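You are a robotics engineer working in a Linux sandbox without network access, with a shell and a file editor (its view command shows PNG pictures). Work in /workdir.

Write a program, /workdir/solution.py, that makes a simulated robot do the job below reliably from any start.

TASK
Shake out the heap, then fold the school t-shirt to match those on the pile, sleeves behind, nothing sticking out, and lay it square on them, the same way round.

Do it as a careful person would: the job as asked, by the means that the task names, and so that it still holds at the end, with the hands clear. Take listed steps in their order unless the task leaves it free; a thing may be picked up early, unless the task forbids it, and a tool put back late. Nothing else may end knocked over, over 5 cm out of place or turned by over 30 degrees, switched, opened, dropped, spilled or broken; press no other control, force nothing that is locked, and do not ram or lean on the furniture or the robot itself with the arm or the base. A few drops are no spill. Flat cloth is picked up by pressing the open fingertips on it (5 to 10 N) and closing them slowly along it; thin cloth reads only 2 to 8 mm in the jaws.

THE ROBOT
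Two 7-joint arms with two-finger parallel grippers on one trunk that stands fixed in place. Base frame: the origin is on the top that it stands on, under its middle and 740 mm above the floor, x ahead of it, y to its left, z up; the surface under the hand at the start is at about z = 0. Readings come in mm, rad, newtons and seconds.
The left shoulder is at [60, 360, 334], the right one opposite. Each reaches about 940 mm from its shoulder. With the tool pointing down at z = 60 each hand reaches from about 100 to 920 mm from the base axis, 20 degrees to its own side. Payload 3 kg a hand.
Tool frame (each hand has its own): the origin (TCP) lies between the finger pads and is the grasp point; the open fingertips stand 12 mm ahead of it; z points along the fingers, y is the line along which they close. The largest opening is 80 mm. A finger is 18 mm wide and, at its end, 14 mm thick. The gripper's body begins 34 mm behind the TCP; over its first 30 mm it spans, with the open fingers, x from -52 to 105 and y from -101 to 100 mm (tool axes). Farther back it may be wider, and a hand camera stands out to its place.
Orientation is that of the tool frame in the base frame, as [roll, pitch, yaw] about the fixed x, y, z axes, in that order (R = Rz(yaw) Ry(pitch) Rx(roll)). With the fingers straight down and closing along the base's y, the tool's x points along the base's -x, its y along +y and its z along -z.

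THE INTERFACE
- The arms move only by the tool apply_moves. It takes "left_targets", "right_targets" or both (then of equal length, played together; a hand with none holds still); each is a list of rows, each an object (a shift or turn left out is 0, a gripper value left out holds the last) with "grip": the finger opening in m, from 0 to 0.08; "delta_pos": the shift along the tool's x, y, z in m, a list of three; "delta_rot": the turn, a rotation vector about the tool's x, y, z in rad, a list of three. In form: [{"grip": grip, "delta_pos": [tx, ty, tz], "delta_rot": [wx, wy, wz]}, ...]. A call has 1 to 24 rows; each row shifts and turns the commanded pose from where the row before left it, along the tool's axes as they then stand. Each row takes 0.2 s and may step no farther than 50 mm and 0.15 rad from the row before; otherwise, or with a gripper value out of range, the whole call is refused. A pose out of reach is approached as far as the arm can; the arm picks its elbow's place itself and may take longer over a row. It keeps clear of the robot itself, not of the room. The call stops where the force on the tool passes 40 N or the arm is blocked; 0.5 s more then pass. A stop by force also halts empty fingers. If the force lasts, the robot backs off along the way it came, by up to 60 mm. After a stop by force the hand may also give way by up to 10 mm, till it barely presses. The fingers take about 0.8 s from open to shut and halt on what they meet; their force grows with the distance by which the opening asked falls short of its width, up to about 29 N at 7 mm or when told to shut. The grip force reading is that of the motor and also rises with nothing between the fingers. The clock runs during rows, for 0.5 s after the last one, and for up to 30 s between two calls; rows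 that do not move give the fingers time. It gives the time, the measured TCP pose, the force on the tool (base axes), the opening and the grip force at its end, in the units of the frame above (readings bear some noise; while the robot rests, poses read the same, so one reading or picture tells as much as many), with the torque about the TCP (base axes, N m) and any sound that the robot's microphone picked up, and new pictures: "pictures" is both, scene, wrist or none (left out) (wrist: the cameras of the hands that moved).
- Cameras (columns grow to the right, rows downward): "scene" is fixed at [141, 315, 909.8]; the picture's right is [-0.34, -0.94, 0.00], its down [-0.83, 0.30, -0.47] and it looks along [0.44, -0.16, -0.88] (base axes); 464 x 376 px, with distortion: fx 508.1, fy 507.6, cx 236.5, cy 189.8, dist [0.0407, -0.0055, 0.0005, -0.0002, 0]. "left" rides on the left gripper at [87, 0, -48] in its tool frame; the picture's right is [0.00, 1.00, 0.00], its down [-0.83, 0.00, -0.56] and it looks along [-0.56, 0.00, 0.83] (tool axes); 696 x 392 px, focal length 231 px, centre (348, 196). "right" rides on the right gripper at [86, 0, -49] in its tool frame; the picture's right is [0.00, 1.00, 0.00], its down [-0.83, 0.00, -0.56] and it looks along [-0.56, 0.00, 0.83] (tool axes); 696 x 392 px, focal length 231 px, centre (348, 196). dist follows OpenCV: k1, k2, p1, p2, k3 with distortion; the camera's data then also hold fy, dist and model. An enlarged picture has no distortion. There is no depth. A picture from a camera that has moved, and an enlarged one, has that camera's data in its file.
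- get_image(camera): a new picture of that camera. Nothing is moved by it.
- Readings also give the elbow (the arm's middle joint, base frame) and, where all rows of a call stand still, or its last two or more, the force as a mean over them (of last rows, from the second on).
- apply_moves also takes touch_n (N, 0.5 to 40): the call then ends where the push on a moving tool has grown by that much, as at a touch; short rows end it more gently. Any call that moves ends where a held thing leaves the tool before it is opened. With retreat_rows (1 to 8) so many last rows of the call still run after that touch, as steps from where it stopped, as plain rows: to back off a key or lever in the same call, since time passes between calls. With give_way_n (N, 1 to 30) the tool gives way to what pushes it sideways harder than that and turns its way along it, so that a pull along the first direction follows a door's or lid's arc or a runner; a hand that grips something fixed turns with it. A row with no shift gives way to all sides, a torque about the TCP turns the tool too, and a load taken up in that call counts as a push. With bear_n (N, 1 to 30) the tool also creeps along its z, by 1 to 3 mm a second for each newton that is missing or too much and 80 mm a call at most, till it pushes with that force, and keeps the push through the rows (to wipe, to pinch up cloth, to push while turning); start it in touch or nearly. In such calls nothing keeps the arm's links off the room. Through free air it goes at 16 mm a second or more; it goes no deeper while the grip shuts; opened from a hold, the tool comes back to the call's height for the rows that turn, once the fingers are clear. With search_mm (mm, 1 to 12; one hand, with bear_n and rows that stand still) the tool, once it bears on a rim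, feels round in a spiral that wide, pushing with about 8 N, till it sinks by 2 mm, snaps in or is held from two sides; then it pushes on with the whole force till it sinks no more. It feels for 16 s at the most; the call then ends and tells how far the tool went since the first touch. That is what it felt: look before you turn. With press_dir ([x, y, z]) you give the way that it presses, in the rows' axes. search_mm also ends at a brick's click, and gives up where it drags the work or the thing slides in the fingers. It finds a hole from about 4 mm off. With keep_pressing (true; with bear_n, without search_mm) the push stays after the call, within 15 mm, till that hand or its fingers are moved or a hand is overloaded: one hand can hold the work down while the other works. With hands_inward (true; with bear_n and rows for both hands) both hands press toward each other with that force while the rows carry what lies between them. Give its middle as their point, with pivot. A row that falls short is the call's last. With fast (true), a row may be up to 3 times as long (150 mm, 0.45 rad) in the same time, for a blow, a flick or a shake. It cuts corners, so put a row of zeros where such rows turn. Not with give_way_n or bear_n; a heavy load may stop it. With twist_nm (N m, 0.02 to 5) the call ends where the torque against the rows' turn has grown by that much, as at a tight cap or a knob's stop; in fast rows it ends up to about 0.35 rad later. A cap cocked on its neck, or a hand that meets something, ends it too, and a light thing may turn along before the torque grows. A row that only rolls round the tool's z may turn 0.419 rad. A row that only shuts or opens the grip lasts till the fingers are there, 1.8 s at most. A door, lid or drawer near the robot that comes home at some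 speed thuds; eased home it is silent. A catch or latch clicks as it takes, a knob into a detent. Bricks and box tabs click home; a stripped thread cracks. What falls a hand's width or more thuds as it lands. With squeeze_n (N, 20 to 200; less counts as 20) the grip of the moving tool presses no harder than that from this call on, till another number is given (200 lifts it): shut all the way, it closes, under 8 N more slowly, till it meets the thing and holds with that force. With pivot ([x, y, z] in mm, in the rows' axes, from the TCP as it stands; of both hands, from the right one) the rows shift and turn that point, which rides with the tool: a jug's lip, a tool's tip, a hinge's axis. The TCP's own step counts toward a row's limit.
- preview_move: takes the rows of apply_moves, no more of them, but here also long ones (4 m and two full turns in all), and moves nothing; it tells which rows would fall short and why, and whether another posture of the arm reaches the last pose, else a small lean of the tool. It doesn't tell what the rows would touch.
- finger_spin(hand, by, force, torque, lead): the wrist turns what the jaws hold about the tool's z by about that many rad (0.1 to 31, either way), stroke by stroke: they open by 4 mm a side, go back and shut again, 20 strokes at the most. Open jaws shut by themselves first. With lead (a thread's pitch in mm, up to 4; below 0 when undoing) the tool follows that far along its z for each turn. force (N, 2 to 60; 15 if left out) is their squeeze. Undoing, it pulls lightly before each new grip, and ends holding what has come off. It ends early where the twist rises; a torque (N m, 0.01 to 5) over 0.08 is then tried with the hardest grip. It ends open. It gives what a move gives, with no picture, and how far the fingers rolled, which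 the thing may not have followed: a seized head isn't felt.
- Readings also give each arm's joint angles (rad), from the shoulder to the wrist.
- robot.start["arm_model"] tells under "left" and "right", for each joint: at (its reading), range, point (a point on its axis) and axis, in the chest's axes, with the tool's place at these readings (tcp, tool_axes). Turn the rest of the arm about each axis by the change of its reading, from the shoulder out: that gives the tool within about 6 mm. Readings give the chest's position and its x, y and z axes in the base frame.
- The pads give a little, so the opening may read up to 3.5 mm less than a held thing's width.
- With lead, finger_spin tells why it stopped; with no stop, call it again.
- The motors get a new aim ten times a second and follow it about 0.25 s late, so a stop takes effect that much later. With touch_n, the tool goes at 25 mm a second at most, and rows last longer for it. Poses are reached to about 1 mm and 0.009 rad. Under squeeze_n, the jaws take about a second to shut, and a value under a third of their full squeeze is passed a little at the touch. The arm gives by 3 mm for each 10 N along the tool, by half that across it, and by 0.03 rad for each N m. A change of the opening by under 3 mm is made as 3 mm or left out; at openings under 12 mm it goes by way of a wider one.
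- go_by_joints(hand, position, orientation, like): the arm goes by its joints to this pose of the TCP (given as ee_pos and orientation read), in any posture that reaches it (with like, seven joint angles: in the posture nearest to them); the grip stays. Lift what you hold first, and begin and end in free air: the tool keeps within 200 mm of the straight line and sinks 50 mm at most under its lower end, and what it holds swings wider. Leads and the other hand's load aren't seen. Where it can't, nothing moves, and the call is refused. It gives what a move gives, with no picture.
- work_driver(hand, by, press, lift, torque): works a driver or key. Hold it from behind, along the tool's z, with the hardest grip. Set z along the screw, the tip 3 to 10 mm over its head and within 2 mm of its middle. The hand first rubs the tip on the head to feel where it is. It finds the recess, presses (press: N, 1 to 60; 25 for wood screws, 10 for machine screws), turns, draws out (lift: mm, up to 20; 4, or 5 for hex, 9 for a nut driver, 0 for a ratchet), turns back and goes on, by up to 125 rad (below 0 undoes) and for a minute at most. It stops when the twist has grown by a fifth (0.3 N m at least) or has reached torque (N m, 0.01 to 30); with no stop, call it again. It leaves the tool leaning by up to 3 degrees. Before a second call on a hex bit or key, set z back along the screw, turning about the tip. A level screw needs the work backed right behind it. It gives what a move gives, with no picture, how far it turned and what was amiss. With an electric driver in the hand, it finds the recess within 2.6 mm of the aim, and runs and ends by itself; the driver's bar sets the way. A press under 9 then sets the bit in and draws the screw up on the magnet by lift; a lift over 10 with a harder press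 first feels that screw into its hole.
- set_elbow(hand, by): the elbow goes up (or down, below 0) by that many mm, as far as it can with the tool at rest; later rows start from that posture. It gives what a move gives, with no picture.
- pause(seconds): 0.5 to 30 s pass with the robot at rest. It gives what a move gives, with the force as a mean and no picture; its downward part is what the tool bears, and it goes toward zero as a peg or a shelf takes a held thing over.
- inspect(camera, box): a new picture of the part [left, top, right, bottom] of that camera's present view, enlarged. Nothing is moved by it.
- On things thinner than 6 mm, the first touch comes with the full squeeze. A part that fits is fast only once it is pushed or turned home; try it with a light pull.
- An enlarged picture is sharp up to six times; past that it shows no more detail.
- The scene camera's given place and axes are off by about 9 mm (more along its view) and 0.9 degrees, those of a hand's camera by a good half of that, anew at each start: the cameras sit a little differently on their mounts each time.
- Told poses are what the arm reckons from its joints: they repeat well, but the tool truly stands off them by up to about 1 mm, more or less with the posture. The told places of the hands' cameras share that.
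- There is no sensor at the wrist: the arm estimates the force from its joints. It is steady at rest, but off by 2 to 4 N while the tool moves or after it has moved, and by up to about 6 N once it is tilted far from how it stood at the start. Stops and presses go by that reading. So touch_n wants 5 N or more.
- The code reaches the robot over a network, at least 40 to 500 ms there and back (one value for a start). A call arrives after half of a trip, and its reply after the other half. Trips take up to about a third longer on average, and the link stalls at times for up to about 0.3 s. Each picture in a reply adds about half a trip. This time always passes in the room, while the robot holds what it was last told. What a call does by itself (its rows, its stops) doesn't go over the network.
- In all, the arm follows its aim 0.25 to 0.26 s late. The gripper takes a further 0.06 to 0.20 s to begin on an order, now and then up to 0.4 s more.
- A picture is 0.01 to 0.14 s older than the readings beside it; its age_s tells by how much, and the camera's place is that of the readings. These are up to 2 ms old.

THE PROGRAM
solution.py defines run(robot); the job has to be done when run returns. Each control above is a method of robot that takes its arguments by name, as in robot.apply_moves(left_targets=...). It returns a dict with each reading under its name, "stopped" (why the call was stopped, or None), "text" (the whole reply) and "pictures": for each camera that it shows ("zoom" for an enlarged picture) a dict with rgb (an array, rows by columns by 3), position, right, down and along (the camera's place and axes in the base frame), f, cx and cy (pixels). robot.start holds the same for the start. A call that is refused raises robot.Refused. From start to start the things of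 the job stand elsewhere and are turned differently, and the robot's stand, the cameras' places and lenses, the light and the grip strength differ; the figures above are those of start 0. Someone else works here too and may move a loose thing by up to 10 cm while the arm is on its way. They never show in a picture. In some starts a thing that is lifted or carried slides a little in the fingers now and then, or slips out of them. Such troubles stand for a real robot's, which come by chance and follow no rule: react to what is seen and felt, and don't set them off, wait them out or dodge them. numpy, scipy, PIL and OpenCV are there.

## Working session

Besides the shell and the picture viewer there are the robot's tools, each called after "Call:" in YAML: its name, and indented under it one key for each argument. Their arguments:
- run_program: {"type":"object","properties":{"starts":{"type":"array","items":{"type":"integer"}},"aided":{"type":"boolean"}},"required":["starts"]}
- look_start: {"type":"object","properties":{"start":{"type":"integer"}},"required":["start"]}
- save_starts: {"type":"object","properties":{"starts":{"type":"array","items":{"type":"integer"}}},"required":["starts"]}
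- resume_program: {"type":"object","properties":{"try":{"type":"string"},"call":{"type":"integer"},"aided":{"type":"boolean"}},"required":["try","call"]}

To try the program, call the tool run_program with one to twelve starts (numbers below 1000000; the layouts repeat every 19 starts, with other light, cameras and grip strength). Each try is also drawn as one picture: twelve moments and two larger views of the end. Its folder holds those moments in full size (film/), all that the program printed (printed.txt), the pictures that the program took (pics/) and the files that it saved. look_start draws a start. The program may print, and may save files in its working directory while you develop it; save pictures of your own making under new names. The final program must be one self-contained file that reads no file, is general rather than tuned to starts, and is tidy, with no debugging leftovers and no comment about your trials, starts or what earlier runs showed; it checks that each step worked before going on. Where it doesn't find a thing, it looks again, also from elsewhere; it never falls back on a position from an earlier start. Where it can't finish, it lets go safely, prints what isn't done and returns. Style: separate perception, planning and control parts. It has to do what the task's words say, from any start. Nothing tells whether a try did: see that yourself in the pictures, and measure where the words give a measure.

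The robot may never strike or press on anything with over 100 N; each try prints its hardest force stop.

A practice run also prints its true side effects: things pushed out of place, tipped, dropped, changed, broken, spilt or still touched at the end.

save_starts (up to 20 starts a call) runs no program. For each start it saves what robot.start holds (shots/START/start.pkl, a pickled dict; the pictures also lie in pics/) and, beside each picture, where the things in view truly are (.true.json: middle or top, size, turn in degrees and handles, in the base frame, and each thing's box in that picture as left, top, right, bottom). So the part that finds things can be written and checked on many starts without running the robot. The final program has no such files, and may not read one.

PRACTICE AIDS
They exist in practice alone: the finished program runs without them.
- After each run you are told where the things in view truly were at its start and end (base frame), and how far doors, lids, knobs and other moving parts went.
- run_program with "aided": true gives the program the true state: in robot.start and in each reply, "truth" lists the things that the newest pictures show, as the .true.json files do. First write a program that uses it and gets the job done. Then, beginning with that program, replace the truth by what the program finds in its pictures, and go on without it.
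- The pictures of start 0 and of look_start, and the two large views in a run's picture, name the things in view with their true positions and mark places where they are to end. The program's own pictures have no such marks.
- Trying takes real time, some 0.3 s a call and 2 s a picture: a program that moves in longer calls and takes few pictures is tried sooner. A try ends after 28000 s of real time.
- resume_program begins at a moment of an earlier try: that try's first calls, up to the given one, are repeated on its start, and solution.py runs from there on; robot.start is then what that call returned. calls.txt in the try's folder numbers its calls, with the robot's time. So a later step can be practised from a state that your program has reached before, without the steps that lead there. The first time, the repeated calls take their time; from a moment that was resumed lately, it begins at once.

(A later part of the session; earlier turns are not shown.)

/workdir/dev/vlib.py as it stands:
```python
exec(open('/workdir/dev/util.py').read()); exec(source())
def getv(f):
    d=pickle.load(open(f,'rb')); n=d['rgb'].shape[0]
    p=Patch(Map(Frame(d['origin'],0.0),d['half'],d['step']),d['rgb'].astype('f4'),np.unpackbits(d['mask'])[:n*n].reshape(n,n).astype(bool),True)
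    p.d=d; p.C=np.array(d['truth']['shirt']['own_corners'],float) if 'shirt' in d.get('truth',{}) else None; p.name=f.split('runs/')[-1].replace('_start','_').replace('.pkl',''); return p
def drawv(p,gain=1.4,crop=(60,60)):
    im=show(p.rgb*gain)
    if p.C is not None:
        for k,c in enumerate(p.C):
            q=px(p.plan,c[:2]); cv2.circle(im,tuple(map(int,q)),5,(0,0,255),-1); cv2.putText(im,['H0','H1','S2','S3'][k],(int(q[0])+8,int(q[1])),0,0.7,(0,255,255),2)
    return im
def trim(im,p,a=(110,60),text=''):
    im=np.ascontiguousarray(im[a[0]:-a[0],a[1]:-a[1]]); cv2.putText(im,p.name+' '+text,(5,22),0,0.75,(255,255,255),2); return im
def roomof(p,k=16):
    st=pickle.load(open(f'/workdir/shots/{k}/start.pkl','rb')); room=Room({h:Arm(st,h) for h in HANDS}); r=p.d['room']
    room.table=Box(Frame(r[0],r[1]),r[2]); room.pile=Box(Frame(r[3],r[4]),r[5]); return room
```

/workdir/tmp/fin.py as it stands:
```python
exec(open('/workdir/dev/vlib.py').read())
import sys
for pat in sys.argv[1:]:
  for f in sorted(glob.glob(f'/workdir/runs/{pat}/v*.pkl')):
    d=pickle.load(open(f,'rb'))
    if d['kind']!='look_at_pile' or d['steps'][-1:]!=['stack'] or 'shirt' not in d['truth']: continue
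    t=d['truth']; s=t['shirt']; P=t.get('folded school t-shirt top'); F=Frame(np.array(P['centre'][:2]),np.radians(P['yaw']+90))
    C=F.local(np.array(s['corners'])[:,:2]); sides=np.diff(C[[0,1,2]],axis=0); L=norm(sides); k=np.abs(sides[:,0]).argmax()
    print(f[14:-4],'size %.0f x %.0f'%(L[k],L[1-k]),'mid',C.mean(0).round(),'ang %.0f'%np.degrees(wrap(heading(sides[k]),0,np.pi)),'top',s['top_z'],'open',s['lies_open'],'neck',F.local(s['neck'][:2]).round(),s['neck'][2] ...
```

Call:
run_program:
  starts: [76,78,79,80,81,82,83,84,85,86,88,93]
  aided: true

```text
start 76: the program ran to its end; ended at 361 s after 134 calls; force stops 0; side effects: none; picture: runs/055_start76/film.png
truly, at the start (base frame, mm): blue school t-shirt middle [548.0, 330.0, 32.0], its own corners (two of the hem, then the upper outer ends) [[473.0, 358.0, 1.0], [543.0, 336.0, 1.0], [553.0, 220.0, 1.0], [528.0, 423.0, 1.0]], the middle of its top edge [615.0, 276.0, 5.0], 21% lying open; dial middle [800.0, -140.0, 208.0], turned to 0.0 degrees (shut 0.0, open 355.0); kitchen timer middle [800.0, -140.0, 177.0], turned 0.0 degrees
truly, at the end (base frame, mm): blue school t-shirt middle [297.0, -462.0, 63.0], its own corners (two of the hem, then the upper outer ends) [[376.0, -456.0, 58.0], [362.0, -516.0, 61.0], [305.0, -543.0, 58.0], [310.0, -411.0, 58.0]], the middle of its top edge [421.0, -491.0, 51.0], 32% lying open; folded school t-shirt middle [316.0, -461.0, 39.0], turned -98.0 degrees; folded school t-shirt middle [315.0, -463.0, 18.0], turned -101.0 degrees; laundry board middle [314.0, -458.0, 4.0], turned -100.0 degrees
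truly, parts that move: dial turns from 0 (shut) to 355 (open) degrees: 0 at the start, 0 to 0 on the way, 0 at the end; gadget drawer slides from 0 (shut) to 390 (open) mm: 0 at the start, 0 to 0 on the way, 0 at the end
Done: the shirt lies folded on the pile.

start 78: the program ran to its end; ended at 251 s after 103 calls; force stops 0; side effects: none; picture: runs/055_start78/film.png
truly, at the start (base frame, mm): blue school t-shirt middle [411.0, 501.0, 32.0], its own corners (two of the hem, then the upper outer ends) [[340.0, 465.0, 1.0], [403.0, 501.0, 1.0], [496.0, 430.0, 1.0], [330.0, 549.0, 1.0]], the middle of its top edge [497.0, 514.0, 5.0], 20% lying open; dial middle [750.0, 10.0, 208.0], turned to 0.0 degrees (shut 0.0, open 355.0); kitchen timer middle [750.0, 10.0, 177.0], turned 0.0 degrees; empty can middle [920.0, 50.0, 219.0], turned 0.0 degrees; kitchen scale middle [780.0, -250.0, 169.0], turned 0.0 degrees
truly, at the end (base frame, mm): blue school t-shirt middle [426.0, -3.0, 6.0], its own corners (two of the hem, then the upper outer ends) [[590.0, 188.0, 2.0], [291.0, 207.0, 3.0], [181.0, -116.0, 11.0], [638.0, -110.0, 3.0]], the middle of its top edge [407.0, -23.0, 7.0], 73% lying open
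truly, parts that move: dial turns from 0 (shut) to 355 (open) degrees: 0 at the start, 0 to 0 on the way, 0 at the end; kitchen scale tare button slides from 0 (shut) to 2 (open) mm: -0 at the start, -0 to -0 on the way, -0 at the end; gadget drawer slides from 0 (shut) to 390 (open) mm: 0 at the start, 0 to 0 on the way, 0 at the end; tub drawer slides from 0 (shut) to 390 (open) mm: 0 at the start, 0 to 0 on the way, 0 at the end
Not done: the shirt is not folded and on the pile

start 79: the program ran to its end; ended at 271 s after 117 calls; force stops 0; side effects: none; picture: runs/055_start79/film.png
truly, at the start (base frame, mm): blue school t-shirt middle [470.0, 476.0, 32.0], its own corners (two of the hem, then the upper outer ends) [[391.0, 471.0, 1.0], [463.0, 480.0, 1.0], [521.0, 379.0, 1.0], [414.0, 552.0, 1.0]], the middle of its top edge [554.0, 455.0, 5.0], 21% lying open; dial middle [750.0, 10.0, 208.0], turned to 0.0 degrees (shut 0.0, open 355.0); kitchen timer middle [750.0, 10.0, 177.0], turned 0.0 degrees; kitchen scale middle [780.0, -250.0, 169.0], turned 0.0 degrees; empty can middle [920.0, 50.0, 219.0], turned 0.0 degrees
truly, at the end (base frame, mm): blue school t-shirt middle [279.0, -296.0, 69.0], its own corners (two of the hem, then the upper outer ends) [[367.0, -244.0, 59.0], [252.0, -223.0, 49.0], [311.0, -344.0, 51.0], [279.0, -250.0, 64.0]], the middle of its top edge [341.0, -310.0, 88.0], 24% lying open
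truly, parts that move: dial turns from 0 (shut) to 355 (open) degrees: 0 at the start, 0 to 0 on the way, 0 at the end; gadget drawer slides from 0 (shut) to 390 (open) mm: 0 at the start, 0 to 0 on the way, 0 at the end; tub drawer slides from 0 (shut) to 390 (open) mm: 0 at the start, 0 to 0 on the way, 0 at the end
Looking again: stopped in row 15 (left hand): the arm was blocked (arm near the other arm); the commanded pose is now the measured one
Not done: off the pile's middle

start 80: the program ran to its end; ended at 355 s after 147 calls; force stops 0; side effects: none; picture: runs/055_start80/film.png
truly, at the start (base frame, mm): blue school t-shirt middle [471.0, 475.0, 32.0], its own corners (two of the hem, then the upper outer ends) [[393.0, 460.0, 1.0], [464.0, 478.0, 1.0], [534.0, 385.0, 1.0], [406.0, 544.0, 1.0]], the middle of its top edge [557.0, 465.0, 5.0], 21% lying open; dial middle [750.0, 10.0, 208.0], turned to 0.0 degrees (shut 0.0, open 355.0); kitchen timer middle [750.0, 10.0, 177.0], turned 0.0 degrees; empty can middle [920.0, 50.0, 219.0], turned 0.0 degrees; kitchen scale middle [780.0, -250.0, 169.0], turned 0.0 degrees
truly, at the end (base frame, mm): blue school t-shirt middle [297.0, -295.0, 63.0], its own corners (two of the hem, then the upper outer ends) [[357.0, -231.0, 58.0], [377.0, -308.0, 62.0], [335.0, -380.0, 63.0], [274.0, -250.0, 63.0]], the middle of its top edge [411.0, -246.0, 48.0], 30% lying open
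truly, parts that move: dial turns from 0 (shut) to 355 (open) degrees: 0 at the start, 0 to 0 on the way, 0 at the end; gadget drawer slides from 0 (shut) to 390 (open) mm: 0 at the start, 0 to 0 on the way, 0 at the end
Not done: off the pile's middle

start 81: the program ran to its end; ended at 288 s after 124 calls; force stops 0; side effects: none; picture: runs/055_start81/film.png
truly, at the start (base frame, mm): blue school t-shirt middle [471.0, 402.0, 32.0], its own corners (two of the hem, then the upper outer ends) [[399.0, 368.0, 1.0], [463.0, 402.0, 1.0], [553.0, 328.0, 1.0], [391.0, 453.0, 1.0]], the middle of its top edge [557.0, 412.0, 5.0], 20% lying open; dial middle [800.0, -90.0, 208.0], turned to 0.0 degrees (shut 0.0, open 355.0); kitchen timer middle [800.0, -90.0, 177.0], turned 0.0 degrees
truly, at the end (base frame, mm): blue school t-shirt middle [338.0, -374.0, 63.0], its own corners (two of the hem, then the upper outer ends) [[406.0, -346.0, 56.0], [336.0, -324.0, 53.0], [350.0, -398.0, 56.0], [352.0, -327.0, 70.0]], the middle of its top edge [458.0, -408.0, 39.0], 32% lying open; folded school t-shirt middle [342.0, -382.0, 39.0], turned -94.0 degrees
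truly, parts that move: dial turns from 0 (shut) to 355 (open) degrees: 0 at the start, 0 to 0 on the way, 0 at the end; gadget drawer slides from 0 (shut) to 390 (open) mm: 0 at the start, 0 to 0 on the way, 0 at the end
Not done: over the pile's edge, off the pile's middle

start 82: the program ran to its end; ended at 256 s after 118 calls; force stops 0; side effects: none; picture: runs/055_start82/film.png
truly, at the start (base frame, mm): blue school t-shirt middle [551.0, 421.0, 32.0], its own corners (two of the hem, then the upper outer ends) [[474.0, 437.0, 1.0], [546.0, 426.0, 1.0], [574.0, 313.0, 1.0], [518.0, 509.0, 1.0]], the middle of its top edge [627.0, 378.0, 5.0], 21% lying open; dial middle [800.0, -90.0, 208.0], turned to 0.0 degrees (shut 0.0, open 355.0); kitchen timer middle [800.0, -90.0, 177.0], turned 0.0 degrees
truly, at the end (base frame, mm): blue school t-shirt middle [361.0, -395.0, 61.0], its own corners (two of the hem, then the upper outer ends) [[416.0, -332.0, 58.0], [431.0, -423.0, 63.0], [435.0, -427.0, 65.0], [367.0, -373.0, 69.0]], the middle of its top edge [473.0, -381.0, 30.0], 30% lying open; folded school t-shirt middle [353.0, -395.0, 39.0], turned -77.0 degrees
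truly, parts that move: dial turns from 0 (shut) to 355 (open) degrees: 0 at the start, 0 to 0 on the way, 0 at the end; gadget drawer slides from 0 (shut) to 390 (open) mm: 0 at the start, 0 to 0 on the way, 0 at the end
Not done: off the pile's middle

start 83: the program ran to its end; ended at 301 s after 125 calls; force stops 1, the hardest at 40 N; side effects: none; picture: runs/055_start83/film.png
truly, at the start (base frame, mm): blue school t-shirt middle [474.0, 451.0, 32.0], its own corners (two of the hem, then the upper outer ends) [[396.0, 439.0, 1.0], [467.0, 454.0, 1.0], [533.0, 358.0, 1.0], [412.0, 523.0, 1.0]], the middle of its top edge [560.0, 437.0, 5.0], 20% lying open; dial middle [750.0, -40.0, 208.0], turned to 0.0 degrees (shut 0.0, open 355.0); kitchen timer middle [750.0, -40.0, 177.0], turned 0.0 degrees; empty can middle [920.0, 0.0, 219.0], turned 0.0 degrees; kitchen scale middle [780.0, -300.0, 169.0], turned 0.0 degrees
truly, at the end (base frame, mm): blue school t-shirt middle [298.0, -326.0, 64.0], its own corners (two of the hem, then the upper outer ends) [[374.0, -289.0, 60.0], [372.0, -356.0, 64.0], [318.0, -382.0, 68.0], [312.0, -303.0, 57.0]], the middle of its top edge [409.0, -312.0, 51.0], 26% lying open
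truly, parts that move: dial turns from 0 (shut) to 355 (open) degrees: 0 at the start, 0 to 0 on the way, 0 at the end; kitchen scale tare button slides from 0 (shut) to 2 (open) mm: -0 at the start, -0 to -0 on the way, -0 at the end; gadget drawer slides from 0 (shut) to 390 (open) mm: 0 at the start, 0 to 0 on the way, 0 at the end; tub drawer slides from 0 (shut) to 390 (open) mm: 0 at the start, 0 to 0 on the way, 0 at the end
Done: the shirt lies folded on the pile.

start 84: the program ran to its end; ended at 378 s after 163 calls; force stops 1, the hardest at 40 N; side effects: none; picture: runs/055_start84/film.png
truly, at the start (base frame, mm): blue school t-shirt middle [502.0, 271.0, 32.0], its own corners (two of the hem, then the upper outer ends) [[423.0, 277.0, 1.0], [496.0, 275.0, 1.0], [538.0, 166.0, 1.0], [459.0, 354.0, 1.0]], the middle of its top edge [582.0, 237.0, 5.0], 21% lying open; dial middle [750.0, -190.0, 208.0], turned to 0.0 degrees (shut 0.0, open 355.0); kitchen timer middle [750.0, -190.0, 177.0], turned 0.0 degrees; empty can middle [920.0, -150.0, 219.0], turned 0.0 degrees
truly, at the end (base frame, mm): blue school t-shirt middle [403.0, -44.0, 12.0], its own corners (two of the hem, then the upper outer ends) [[488.0, 103.0, 9.0], [320.0, 167.0, 13.0], [403.0, -43.0, 4.0], [471.0, -95.0, 30.0]], the middle of its top edge [459.0, -222.0, 2.0], 42% lying open; folded school t-shirt middle [306.0, -486.0, 39.0], turned -64.0 degrees; folded school t-shirt middle [303.0, -486.0, 18.0], turned -67.0 degrees; laundry board middle [302.0, -485.0, 4.0], turned -65.0 degrees
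truly, parts that move: dial turns from 0 (shut) to 355 (open) degrees: 0 at the start, 0 to 0 on the way, 0 at the end; kitchen scale tare button slides from 0 (shut) to 2 (open) mm: -0 at the start, -0 to -0 on the way, -0 at the end; gadget drawer slides from 0 (shut) to 390 (open) mm: 0 at the start, 0 to 0 on the way, 0 at the end; tub drawer slides from 0 (shut) to 390 (open) mm: 0 at the start, 0 to 0 on the way, 0 at the end
Looking again: the arms can't reach down onto the pile
Not done: the shirt is not folded and on the pile

start 85: the program ran to its end; ended at 261 s after 112 calls; force stops 0; side effects: none; picture: runs/055_start85/film.png
truly, at the start (base frame, mm): blue school t-shirt middle [543.0, 378.0, 32.0], its own corners (two of the hem, then the upper outer ends) [[465.0, 365.0, 1.0], [536.0, 381.0, 1.0], [603.0, 286.0, 1.0], [480.0, 449.0, 1.0]], the middle of its top edge [629.0, 365.0, 5.0], 21% lying open; dial middle [800.0, -90.0, 208.0], turned to 0.0 degrees (shut 0.0, open 355.0); kitchen timer middle [800.0, -90.0, 177.0], turned 0.0 degrees; empty can middle [970.0, -50.0, 219.0], turned 0.0 degrees
truly, at the end (base frame, mm): blue school t-shirt middle [316.0, -368.0, 65.0], its own corners (two of the hem, then the upper outer ends) [[408.0, -330.0, 59.0], [391.0, -407.0, 61.0], [308.0, -421.0, 63.0], [303.0, -386.0, 63.0]], the middle of its top edge [419.0, -363.0, 51.0], 26% lying open; folded school t-shirt middle [337.0, -365.0, 39.0], turned -91.0 degrees
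truly, parts that move: dial turns from 0 (shut) to 355 (open) degrees: 0 at the start, 0 to 0 on the way, 0 at the end; gadget drawer slides from 0 (shut) to 390 (open) mm: 0 at the start, 0 to 0 on the way, 0 at the end
Done: the shirt lies folded on the pile.

start 86: the program ran to its end; ended at 368 s after 137 calls; force stops 0; side effects: none; picture: runs/055_start86/film.png
truly, at the start (base frame, mm): blue school t-shirt middle [490.0, 439.0, 32.0], its own corners (two of the hem, then the upper outer ends) [[414.0, 462.0, 1.0], [485.0, 444.0, 1.0], [502.0, 329.0, 1.0], [465.0, 530.0, 1.0]], the middle of its top edge [561.0, 388.0, 5.0], 21% lying open; dial middle [800.0, -40.0, 208.0], turned to 0.0 degrees (shut 0.0, open 355.0); kitchen timer middle [800.0, -40.0, 177.0], turned 0.0 degrees; empty can middle [970.0, 0.0, 219.0], turned 0.0 degrees
truly, at the end (base frame, mm): blue school t-shirt middle [452.0, 114.0, 12.0], its own corners (two of the hem, then the upper outer ends) [[418.0, -154.0, 6.0], [547.0, 56.0, 2.0], [408.0, 305.0, 1.0], [354.0, 183.0, 7.0]], the middle of its top edge [461.0, 281.0, 11.0], 38% lying open
truly, parts that move: dial turns from 0 (shut) to 355 (open) degrees: 0 at the start, 0 to 0 on the way, 0 at the end; gadget drawer slides from 0 (shut) to 390 (open) mm: 0 at the start, 0 to 0 on the way, 0 at the end; tub drawer slides from 0 (shut) to 390 (open) mm: 0 at the start, 0 to 0 on the way, 0 at the end
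Looking again: no cloth between the fingers
Not done: the shirt is not folded and on the pile

start 88: the program ran to its end; ended at 349 s after 143 calls; force stops 0; side effects: none; picture: runs/055_start88/film.png
truly, at the start (base frame, mm): blue school t-shirt middle [495.0, 309.0, 32.0], its own corners (two of the hem, then the upper outer ends) [[416.0, 304.0, 1.0], [488.0, 313.0, 1.0], [545.0, 211.0, 1.0], [439.0, 385.0, 1.0]], the middle of its top edge [579.0, 287.0, 5.0], 20% lying open; dial middle [750.0, -190.0, 208.0], turned to 0.0 degrees (shut 0.0, open 355.0); kitchen timer middle [750.0, -190.0, 177.0], turned 0.0 degrees; empty can middle [920.0, -150.0, 219.0], turned 0.0 degrees
truly, at the end (base frame, mm): blue school t-shirt middle [331.0, -503.0, 58.0], its own corners (two of the hem, then the upper outer ends) [[375.0, -476.0, 57.0], [351.0, -540.0, 59.0], [366.0, -534.0, 56.0], [368.0, -553.0, 59.0]], the middle of its top edge [436.0, -532.0, 2.0], 30% lying open; folded school t-shirt middle [302.0, -493.0, 39.0], turned -99.0 degrees; folded school t-shirt middle [300.0, -494.0, 18.0], turned -102.0 degrees; laundry board middle [300.0, -489.0, 4.0], turned -101.0 degrees
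truly, parts that move: dial turns from 0 (shut) to 355 (open) degrees: 0 at the start, 0 to 0 on the way, 0 at the end; gadget drawer slides from 0 (shut) to 390 (open) mm: 0 at the start, 0 to 0 on the way, 0 at the end; tub drawer slides from 0 (shut) to 390 (open) mm: 0 at the start, 0 to 0 on the way, 0 at the end
Not done: over the pile's edge, off the pile's middle

start 93: the program ran to its end; ended at 288 s after 120 calls; force stops 0; side effects: none; picture: runs/055_start93/film.png
truly, at the start (base frame, mm): blue school t-shirt middle [490.0, 254.0, 32.0], its own corners (two of the hem, then the upper outer ends) [[416.0, 283.0, 1.0], [485.0, 260.0, 1.0], [493.0, 144.0, 1.0], [472.0, 347.0, 1.0]], the middle of its top edge [556.0, 198.0, 5.0], 20% lying open; dial middle [750.0, -190.0, 208.0], turned to 0.0 degrees (shut 0.0, open 355.0); kitchen timer middle [750.0, -190.0, 177.0], turned 0.0 degrees
truly, at the end (base frame, mm): blue school t-shirt middle [273.0, -529.0, 64.0], its own corners (two of the hem, then the upper outer ends) [[359.0, -500.0, 60.0], [318.0, -591.0, 62.0], [283.0, -514.0, 70.0], [302.0, -483.0, 66.0]], the middle of its top edge [386.0, -547.0, 42.0], 29% lying open; folded school t-shirt middle [266.0, -524.0, 39.0], turned -97.0 degrees; folded school t-shirt middle [264.0, -526.0, 18.0], turned -100.0 degrees; laundry board middle [264.0, -520.0, 4.0], turned -99.0 degrees
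truly, parts that move: dial turns from 0 (shut) to 355 (open) degrees: 0 at the start, 0 to 0 on the way, 0 at the end; gadget drawer slides from 0 (shut) to 390 (open) mm: 0 at the start, 0 to 0 on the way, 0 at the end; tub drawer slides from 0 (shut) to 390 (open) mm: 0 at the start, 0 to 0 on the way, 0 at the end
Not done: over the pile's edge, off the pile's middle
```

```bash
cd /workdir; python3 tmp/fin.py '055*'; for k in 76 78 79 80 81 82 83 84 85 86 88 93; do echo "== $k $(grep VAR\  runs/055_start$k/log.txt) $(grep -o "after \['[a-z]*" runs/055_start$k/log.txt | cut -c9- | tr '\n' ' ')"; grep -E "PACKET|HANGING|ONPILE|plan_lift|PRINT" runs/055_start$k/log.txt | tail -n +2 | cut -c1-230; done; cat tmp/last.py tmp/pk.py
```

```text
055_start76/v10 size 210 x 170 mid [-12.  -5.] ang -9 top 85.0 open 0.32 neck [108. -15.] 51.0 own [[59.0, 13.0], [53.0, -48.0], [1.0, -83.0], [-13.0, 49.0]] pile err [-3.  0.] -0.5
055_start79/v09 size 182 x 174 mid [5. 6.] ang -3 top 116.0 open 0.24 neck [ 51. -18.] 88.0 own [[95.0, 38.0], [-9.0, 92.0], [12.0, -41.0], [9.0, 58.0]] pile err [-1. -0.] -0.1
055_start80/v11 size 198 x 163 mid [6. 1.] ang 5 top 88.0 open 0.3 neck [120.   4.] 48.0 own [[74.0, 37.0], [67.0, -42.0], [2.0, -96.0], [-10.0, 47.0]] pile err [-2. -1.] -0.1
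055_start81/v09 size 230 x 163 mid [11.  1.] ang -6 top 96.0 open 0.32 neck [118. -18.] 39.0 own [[61.0, 40.0], [-10.0, 57.0], [9.0, -15.0], [6.0, 56.0]] pile err [-0.  2.] 0.3
055_start82/v09 size 217 x 186 mid [13.  1.] ang 1 top 86.0 open 0.3 neck [120. -13.] 30.0 own [[76.0, 47.0], [70.0, -45.0], [73.0, -50.0], [19.0, 18.0]] pile err [-2. -2.] 0.3
055_start83/v10 size 207 x 162 mid [-1. -5.] ang 2 top 89.0 open 0.26 neck [102.  -3.] 51.0 own [[70.0, 24.0], [60.0, -43.0], [3.0, -62.0], [7.0, 17.0]] pile err [-1. -0.] -0.2
055_start85/v09 size 195 x 116 mid [-6.  4.] ang -13 top 99.0 open 0.26 neck [82.  3.] 51.0 own [[70.0, 36.0], [55.0, -41.0], [-28.0, -56.0], [-34.0, -22.0]] pile err [-3. -1.] -0.1
055_start88/v11 size 222 x 156 mid [35. -2.] ang -6 top 82.0 open 0.3 neck [138. -18.] 2.0 own [[69.0, 28.0], [56.0, -39.0], [70.0, -30.0], [75.0, -49.0]] pile err [-0. -1.] -0.5
055_start93/v09 size 220 x 152 mid [18. -4.] ang -8 top 94.0 open 0.29 neck [122.  -8.] 42.0 own [[89.0, 35.0], [60.0, -60.0], [16.0, 12.0], [31.0, 45.0]] pile err [-2.  1.] -0.6
== 76 VAR SINK 0.8 shake ends hem shoulders fold fold fold fold stack 
   PACKET [483.7  34.3] 0.8 [229.8 214.4] excess 5 disc [-12.5   3.6] fill 0.95 ['width']
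   PACKET [ 312.7 -460.5] -8.5 [215.5 179. ] excess 4 disc [-13.4   1.8] fill 0.96 []
   plan_lift 0.0s (52, {'left': array([519.4, 120. ,  23. ,   4.7,   0.1,  -0.2]), 'right': array([521.9, -50.4,  23. ,   1.6,   0.1,   0.2])}, np.float64(157.80105199964322))
   HANGING H0[-99  25 265] H1[-111  -45  251] S2[-110  -73  199] S3[-117   46  191] N[-84 -12 243] C[-125   -2  186] top 276.0
   ONPILE H0[62 14 58] H1[ 57 -48  61] S2[  5 -83  58] S3[-10  49  58] N[112 -14  51] C[-15  -4  63] top 85.0
   PACKET [ 309.9 -462.7] -12.6 [230.5 217.4] excess 6 disc [-7.9  2.6] fill 0.94 ['width']
PRINT Done: the shirt lies folded on the pile.
== 78 VAR SINK 0.8 shake ends shake ends hem 
PRINT Not done: the shirt is not folded and on the pile
== 79 VAR SINK 0.4 shake ends shoulders fold fold fold fold stack 
PRINT Looking again: stopped in row 15 (left hand): the arm was blocked (arm near the other arm); the commanded pose is now the measured one
   PACKET [404.5  72.4] 5.2 [194.7 186.6] excess 3 disc [ 7.3 -4.1] fill 0.98 ['length']
   PACKET [ 286.1 -308.4] 16.9 [213.2 177.7] excess 4 disc [-14.3   1.7] fill 0.97 []
   plan_lift 0.0s (52, {'left': array([443.4, 147.6,  23. ,   4.8,   0.1,  -0.2]), 'right': array([456.3,   5.5,  23. ,   1.7,   0.1,   0.2])}, np.float64(148.89014987836404))
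   HANGING H0[-72  48 246] H1[-53  97 143] S2[-52 -60 142] S3[-113   51  203] N[-107  -12  255] C[-96  14 179] top 289.0
   ONPILE H0[96 38 59] H1[-8 92 49] S2[ 13 -41  51] S3[10 58 64] N[ 52 -18  88] C[-3 14 69] top 116.0
   PACKET [ 286.2 -303.4] 13.4 [208.2 180.5] excess 5 disc [ 6.6 -2.1] fill 0.96 []
PRINT Not done: off the pile's middle
== 80 VAR SINK 0.4 shake ends hem hem shoulders fold fold fold fold stack 
   PACKET [435.9  -3.9] -9.0 [223.6 195.7] excess 8 disc [-5.5  8.9] fill 0.96 []
   PACKET [ 298.8 -292.8] 19.9 [214.4 178.6] excess 5 disc [-13.8   1.7] fill 0.96 []
   plan_lift 0.0s (45, {'left': array([481.1,  65.8,  23. ,   4.6,   0.1,  -0.2]), 'right': array([457.4, -84.1,  23. ,   1.4,   0.1,   0.2])}, np.float64(151.62011150262953))
   HANGING H0[-91  46 257] H1[-96 -40 246] S2[-120  -82  199] S3[-112   46  169] N[-79  10 244] C[-119    1  185] top 274.0
   ONPILE H0[76 38 58] H1[ 68 -41  62] S2[  4 -94  63] S3[-9 49 63] N[121   6  48] C[-2 -1 63] top 88.0
   PACKET [ 309.2 -295.3] 21.4 [228.6 205.2] excess 7 disc [ 8.1 12.9] fill 0.93 []
PRINT Not done: off the pile's middle
== 81 VAR SINK 0.4 shake ends shoulders fold fold fold fold stack 
   PACKET [490.1  58.7] 7.5 [230.  183.2] excess 10 disc [ 1.3 -4.9] fill 0.96 []
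   PACKET [ 341.7 -380.4] -3.7 [214.7 178. ] excess 4 disc [-13.4   1.6] fill 0.96 []
   plan_lift 0.0s (42, {'left': array([517.7, 132.6,  23. ,   4.8,   0.1,  -0.2]), 'right': array([535.8,  -5.5,  23. ,   1.7,   0.1,   0.2])}, np.float64(157.97623103362196))
   HANGING H0[-108   38  256] H1[-7 53 63] S2[-108  -16  175] S3[-127   47  184] N[-98  -6 231] C[-118    5  168] top 274.0
   ONPILE H0[62 38 56] H1[-9 56 53] S2[  9 -17  56] S3[ 7 54 70] N[118 -20  39] C[-4  6 63] top 96.0
   PACKET [ 350.6 -384.4] -8.3 [247.2 196.5] excess 3 disc [35.1 -3. ] fill 0.91 ['length']
PRINT Not done: over the pile's edge, off the pile's middle
== 82 VAR SINK 0.4 shake ends shoulders fold fold fold fold stack 
   PACKET [484.8  17.9] -4.0 [222.7 195.3] excess 8 disc [-4.9 -6. ] fill 0.97 []
   PACKET [ 351.1 -397.4] 13.3 [213.8 177.5] excess 4 disc [-13.1   1.5] fill 0.96 []
   plan_lift 0.0s (45, {'left': array([523.3,  91. ,  23. ,   4.6,   0.1,  -0.2]), 'right': array([512.8, -59.9,  23. ,   1.5,   0.1,   0.2])}, np.float64(150.7425843830091))
   HANGING H0[-104   47  248] H1[-105  -39  251] S2[-107  -44  252] S3[-133   21  199] N[-90 -11 232] C[-117    1  186] top 269.0
   ONPILE H0[78 49 58] H1[ 72 -43  63] S2[ 75 -48  65] S3[21 20 69] N[122 -12  30] C[10  0 61] top 86.0
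   PACKET [ 360.  -395.9] 12.8 [224.4 198.6] excess 2 disc [22.2 -7.9] fill 0.96 []
PRINT Not done: off the pile's middle
== 83 VAR SINK 0.4 shake shake ends shoulders fold fold fold fold stack 
   PACKET [438.4  18.3] -6.4 [216.7 176.5] excess 8 disc [-11.1  -4. ] fill 0.97 []
   PACKET [ 305.9 -321.5] 6.8 [213.8 177.4] excess 4 disc [-13.2   1.6] fill 0.96 []
   plan_lift 0.0s (52, {'left': array([487.2,  80.3,  23. ,   4.6,   0.1,  -0.2]), 'right': array([472.2, -52.9,  23. ,   1.5,   0.1,   0.2])}, np.float64(155.89691974275044))
   HANGING H0[-95  24 250] H1[-107  -40  249] S2[-128  -64  203] S3[-101   15  192] N[-85  -2 246] C[-123   -6  185] top 280.0
   ONPILE H0[71 24 60] H1[ 61 -42  64] S2[  5 -61  68] S3[ 8 18 57] N[103  -3  51] C[-8 -3 64] top 89.0
   PACKET [ 309.6 -323.3] 5.0 [219.2 184.2] excess 10 disc [ 2.8 -6.6] fill 0.97 []
PRINT Done: the shirt lies folded on the pile.
== 84 VAR SINK 0.8 shake ends hem hem shoulders fold fold fold fold fold 
   PACKET [448.8   1.3] 1.0 [230.3 192.3] excess 9 disc [-7.3 11.5] fill 0.96 []
   PACKET [ 305.  -487.3] 25.8 [213.1 177.8] excess 5 disc [-13.6   1.4] fill 0.96 []
   plan_lift 0.0s (43, {'left': array([484.7,  76.1,  23. ,   4.7,   0.1,  -0.2]), 'right': array([487.2, -72.2,  23. ,   1.6,   0.1,   0.2])}, np.float64(158.29379529977612))
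PRINT Looking again: the arms can't reach down onto the pile
PRINT Not done: the shirt is not folded and on the pile
== 85 VAR SINK 0.8 shake ends shoulders fold fold fold fold stack 
   PACKET [492.6  24.6] 1.7 [211.3 188.4] excess 6 disc [-2.3 -3. ] fill 0.93 []
   PACKET [ 334.2 -365.6] -1.1 [211.3 176. ] excess 4 disc [-13.3   1.8] fill 0.96 []
   plan_lift 0.0s (51, {'left': array([518. ,  97.6,  23. ,   4.7,   0.1,  -0.2]), 'right': array([522.4, -46.7,  23. ,   1.6,   0.1,   0.2])}, np.float64(139.27662419422958))
   HANGING H0[-76  45 237] H1[-84 -35 229] S2[-107  -52  161] S3[-106  -21  157] N[-48   3 232] C[-110   -2  172] top 267.0
   ONPILE H0[73 37 59] H1[ 58 -40  61] S2[-25 -56  63] S3[-31 -21  63] N[85  4 51] C[-18  -3  65] top 99.0
   PACKET [ 329.4 -367.8] -4.5 [211.9 191.3] excess 11 disc [-0.6 -5.7] fill 0.94 []
PRINT Done: the shirt lies folded on the pile.
== 86 VAR SINK 0.8 shake ends hem shoulders hem shoulders fold fold fold 
PRINT Looking again: no cloth between the fingers
PRINT Not done: the shirt is not folded and on the pile
== 88 VAR SINK 0.8 shake ends sleeves hem shoulders fold fold fold fold stack 
   PACKET [454.7 -26.3] 1.7 [224.1 179.9] excess 7 disc [1.3 1.8] fill 0.96 []
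   PACKET [ 301.6 -493.7] -9.5 [211.7 175.7] excess 4 disc [-12.9   1.8] fill 0.96 []
   plan_lift 0.0s (36, {'left': array([486.7,  42.6,  23. ,   4.7,   0.1,  -0.2]), 'right': array([490.7, -93.2,  23. ,   1.6,   0. ,   0.2])}, np.float64(152.0944524039257))
   HANGING H0[-104   33  256] H1[-108  -34  247] S2[-103  -10  208] S3[-113  -41  203] N[-94  -4 230] C[-117    0  182] top 269.0
   ONPILE H0[70 30 57] H1[ 56 -38  59] S2[ 70 -29  56] S3[ 75 -48  59] N[139 -16   2] C[31 -4 58] top 82.0
   PACKET [ 319.8 -502.4] -11.6 [244.3 188.9] excess 6 disc [56.3  0.9] fill 0.94 ['length']
PRINT Not done: over the pile's edge, off the pile's middle
== 93 VAR SINK 0.4 shake ends shoulders fold fold fold fold stack 
   PACKET [427.5  -5.3] 0.3 [203.1 191.8] excess 10 disc [-7.3 -5.3] fill 0.99 ['length']
   PACKET [ 264.4 -522.9] -7.6 [213.5 177.4] excess 4 disc [-13.2   1.5] fill 0.96 []
   plan_lift 0.0s (53, {'left': array([470.3,  68.9,  23. ,   4.7,   0.1,  -0.2]), 'right': array([471.1, -79. ,  23. ,   1.6,   0.1,   0.2])}, np.float64(150.71258389954247))
   HANGING H0[-64  41 246] H1[-82 -56 241] S2[-88  12 188] S3[-94  31 171] N[-59 -22 250] C[-94  -4 178] top 274.0
   ONPILE H0[91 35 60] H1[ 62 -60  62] S2[17 11 70] S3[32 45 66] N[124  -8  42] C[ 9 -5 64] top 94.0
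   PACKET [ 279.2 -529.6] -8.2 [238.1 194.6] excess 11 disc [ 3.1 -2.7] fill 0.93 []
PRINT Not done: over the pile's edge, off the pile's middle
exec(open('/workdir/dev/vlib.py').read())
ims=[]
for pat in sys.argv[3:]:
  for f in sorted(glob.glob(f'/workdir/runs/{pat}.pkl')):
    p=getv(f); im=show(p.rgb*1.2); n=im.shape[0]//2; r=p.d['room']; B=Box(Frame(r[3],r[4]),np.array([229,189.]))
    cv2.polylines(im,[px(p.plan,B.corners())],True,(0,0,255),1)
    im=np.ascontiguousarray(im[n-165:n+165,n-150:n+150]); cv2.putText(im,p.name,(4,16),0,0.55,(0,0,0),2); ims.append(im)
sheet(ims,int(sys.argv[1]),float(sys.argv[2]))
exec(open('/workdir/dev/vlib.py').read())
ims=[]
for n in sys.argv[3:]:
    p=getv(f'/workdir/runs/{n}.pkl'); q=find_packet(p); im=show(p.rgb*1.25); c=im.shape[0]//2
    if q: cv2.polylines(im,[px(p.plan,q.box.corners())],True,(0,0,255),1); t=p.d['truth']['shirt']; print(n,q.box.frame.origin,round(q.box.frame.angle,2),q.box.size,'exc %.0f'%q.excess,'disc',q.disc,'fill %.2f'%(p.area/q.box.size.prod()),'top',t['top_z'],'own',q.box.frame.local(np.array(t['own_corners'])[:,:2]).round().tolist(),'neck',q.box.frame.local(t['neck'][:2]).round())
    im=np.ascontiguousarray(im[c-150:c+150,c-130:c+130]); cv2.putText(im,p.name,(4,16),0,0.55,(0,0,0),2); ims.append(im)
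sheet(ims,int(sys.argv[1]),float(sys.argv[2]))
```

```bash
cd /workdir; python3 tmp/last.py 5 1.3 055_start76/v10 055_start79/v09 055_start80/v11 055_start81/v09 055_start82/v09 055_start83/v10 055_start85/v09 055_start88/v11 055_start93/v09; cp tmp/m.png tmp/m1.png; python3 tmp/pk.py 5 1.4 055_start76/v08 055_start79/v07 055_start80/v09 055_start81/v07 055_start82/v07 055_start83/v08 055_start85/v07 055_start88/v09 055_start93/v07 055_start84/v09
```

```text
055_start76/v08 [483.7  34.3] 0.01 [229.8 214.4] exc 5 disc [-12.5   3.6] fill 0.95 top 41.0 own [[66.0, 19.0], [60.0, -41.0], [14.0, -78.0], [-11.0, 47.0]] neck [111. -11.]
055_start79/v07 [404.5  72.4] 0.09 [194.7 186.6] exc 3 disc [ 7.3 -4.1] fill 0.98 top 59.0 own [[95.0, 45.0], [75.0, -45.0], [26.0, -62.0], [3.0, 59.0]] neck [ 45. -10.]
055_start80/v09 [435.9  -3.9] -0.16 [223.6 195.7] exc 8 disc [-5.5  8.9] fill 0.96 top 37.0 own [[80.0, 36.0], [68.0, -35.0], [10.0, -90.0], [-25.0, 62.0]] neck [110.   7.]
055_start81/v07 [490.1  58.7] 0.13 [230.  183.2] exc 10 disc [ 1.3 -4.9] fill 0.96 top 49.0 own [[64.0, 38.0], [44.0, -46.0], [14.0, -39.0], [-14.0, 57.0]] neck [108.  -4.]
055_start82/v07 [484.8  17.9] -0.07 [222.7 195.3] exc 8 disc [-4.9 -6. ] fill 0.97 top 38.0 own [[75.0, 43.0], [62.0, -42.0], [56.0, -48.0], [-8.0, 20.0]] neck [103. -12.]
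055_start83/v08 [438.4  18.3] -0.11 [216.7 176.5] exc 8 disc [-11.1  -4. ] fill 0.97 top 45.0 own [[76.0, 21.0], [61.0, -40.0], [8.0, -60.0], [15.0, 18.0]] neck [102.   1.]
055_start85/v07 [492.6  24.6] 0.03 [211.3 188.4] exc 6 disc [-2.3 -3. ] fill 0.93 top 42.0 own [[87.0, 37.0], [59.0, -30.0], [-17.0, -51.0], [-14.0, -19.0]] neck [101.  -6.]
055_start88/v09 [454.7 -26.3] 0.03 [224.1 179.9] exc 7 disc [1.3 1.8] fill 0.96 top 37.0 own [[66.0, 29.0], [50.0, -33.0], [16.0, -13.0], [3.0, -42.0]] neck [107.  -5.]
055_start93/v07 [427.5  -5.3] 0.01 [203.1 191.8] exc 10 disc [-7.3 -5.3] fill 0.99 top 49.0 own [[91.0, 34.0], [68.0, -58.0], [10.0, 12.0], [-13.0, 37.0]] neck [ 79. -16.]
055_start84/v09 [448.8   1.3] 0.02 [230.3 192.3] exc 9 disc [-7.3 11.5] fill 0.96 top 40.0 own [[74.0, 26.0], [56.0, -40.0], [-4.0, -36.0], [7.0, 77.0]] neck [111.  16.]
```

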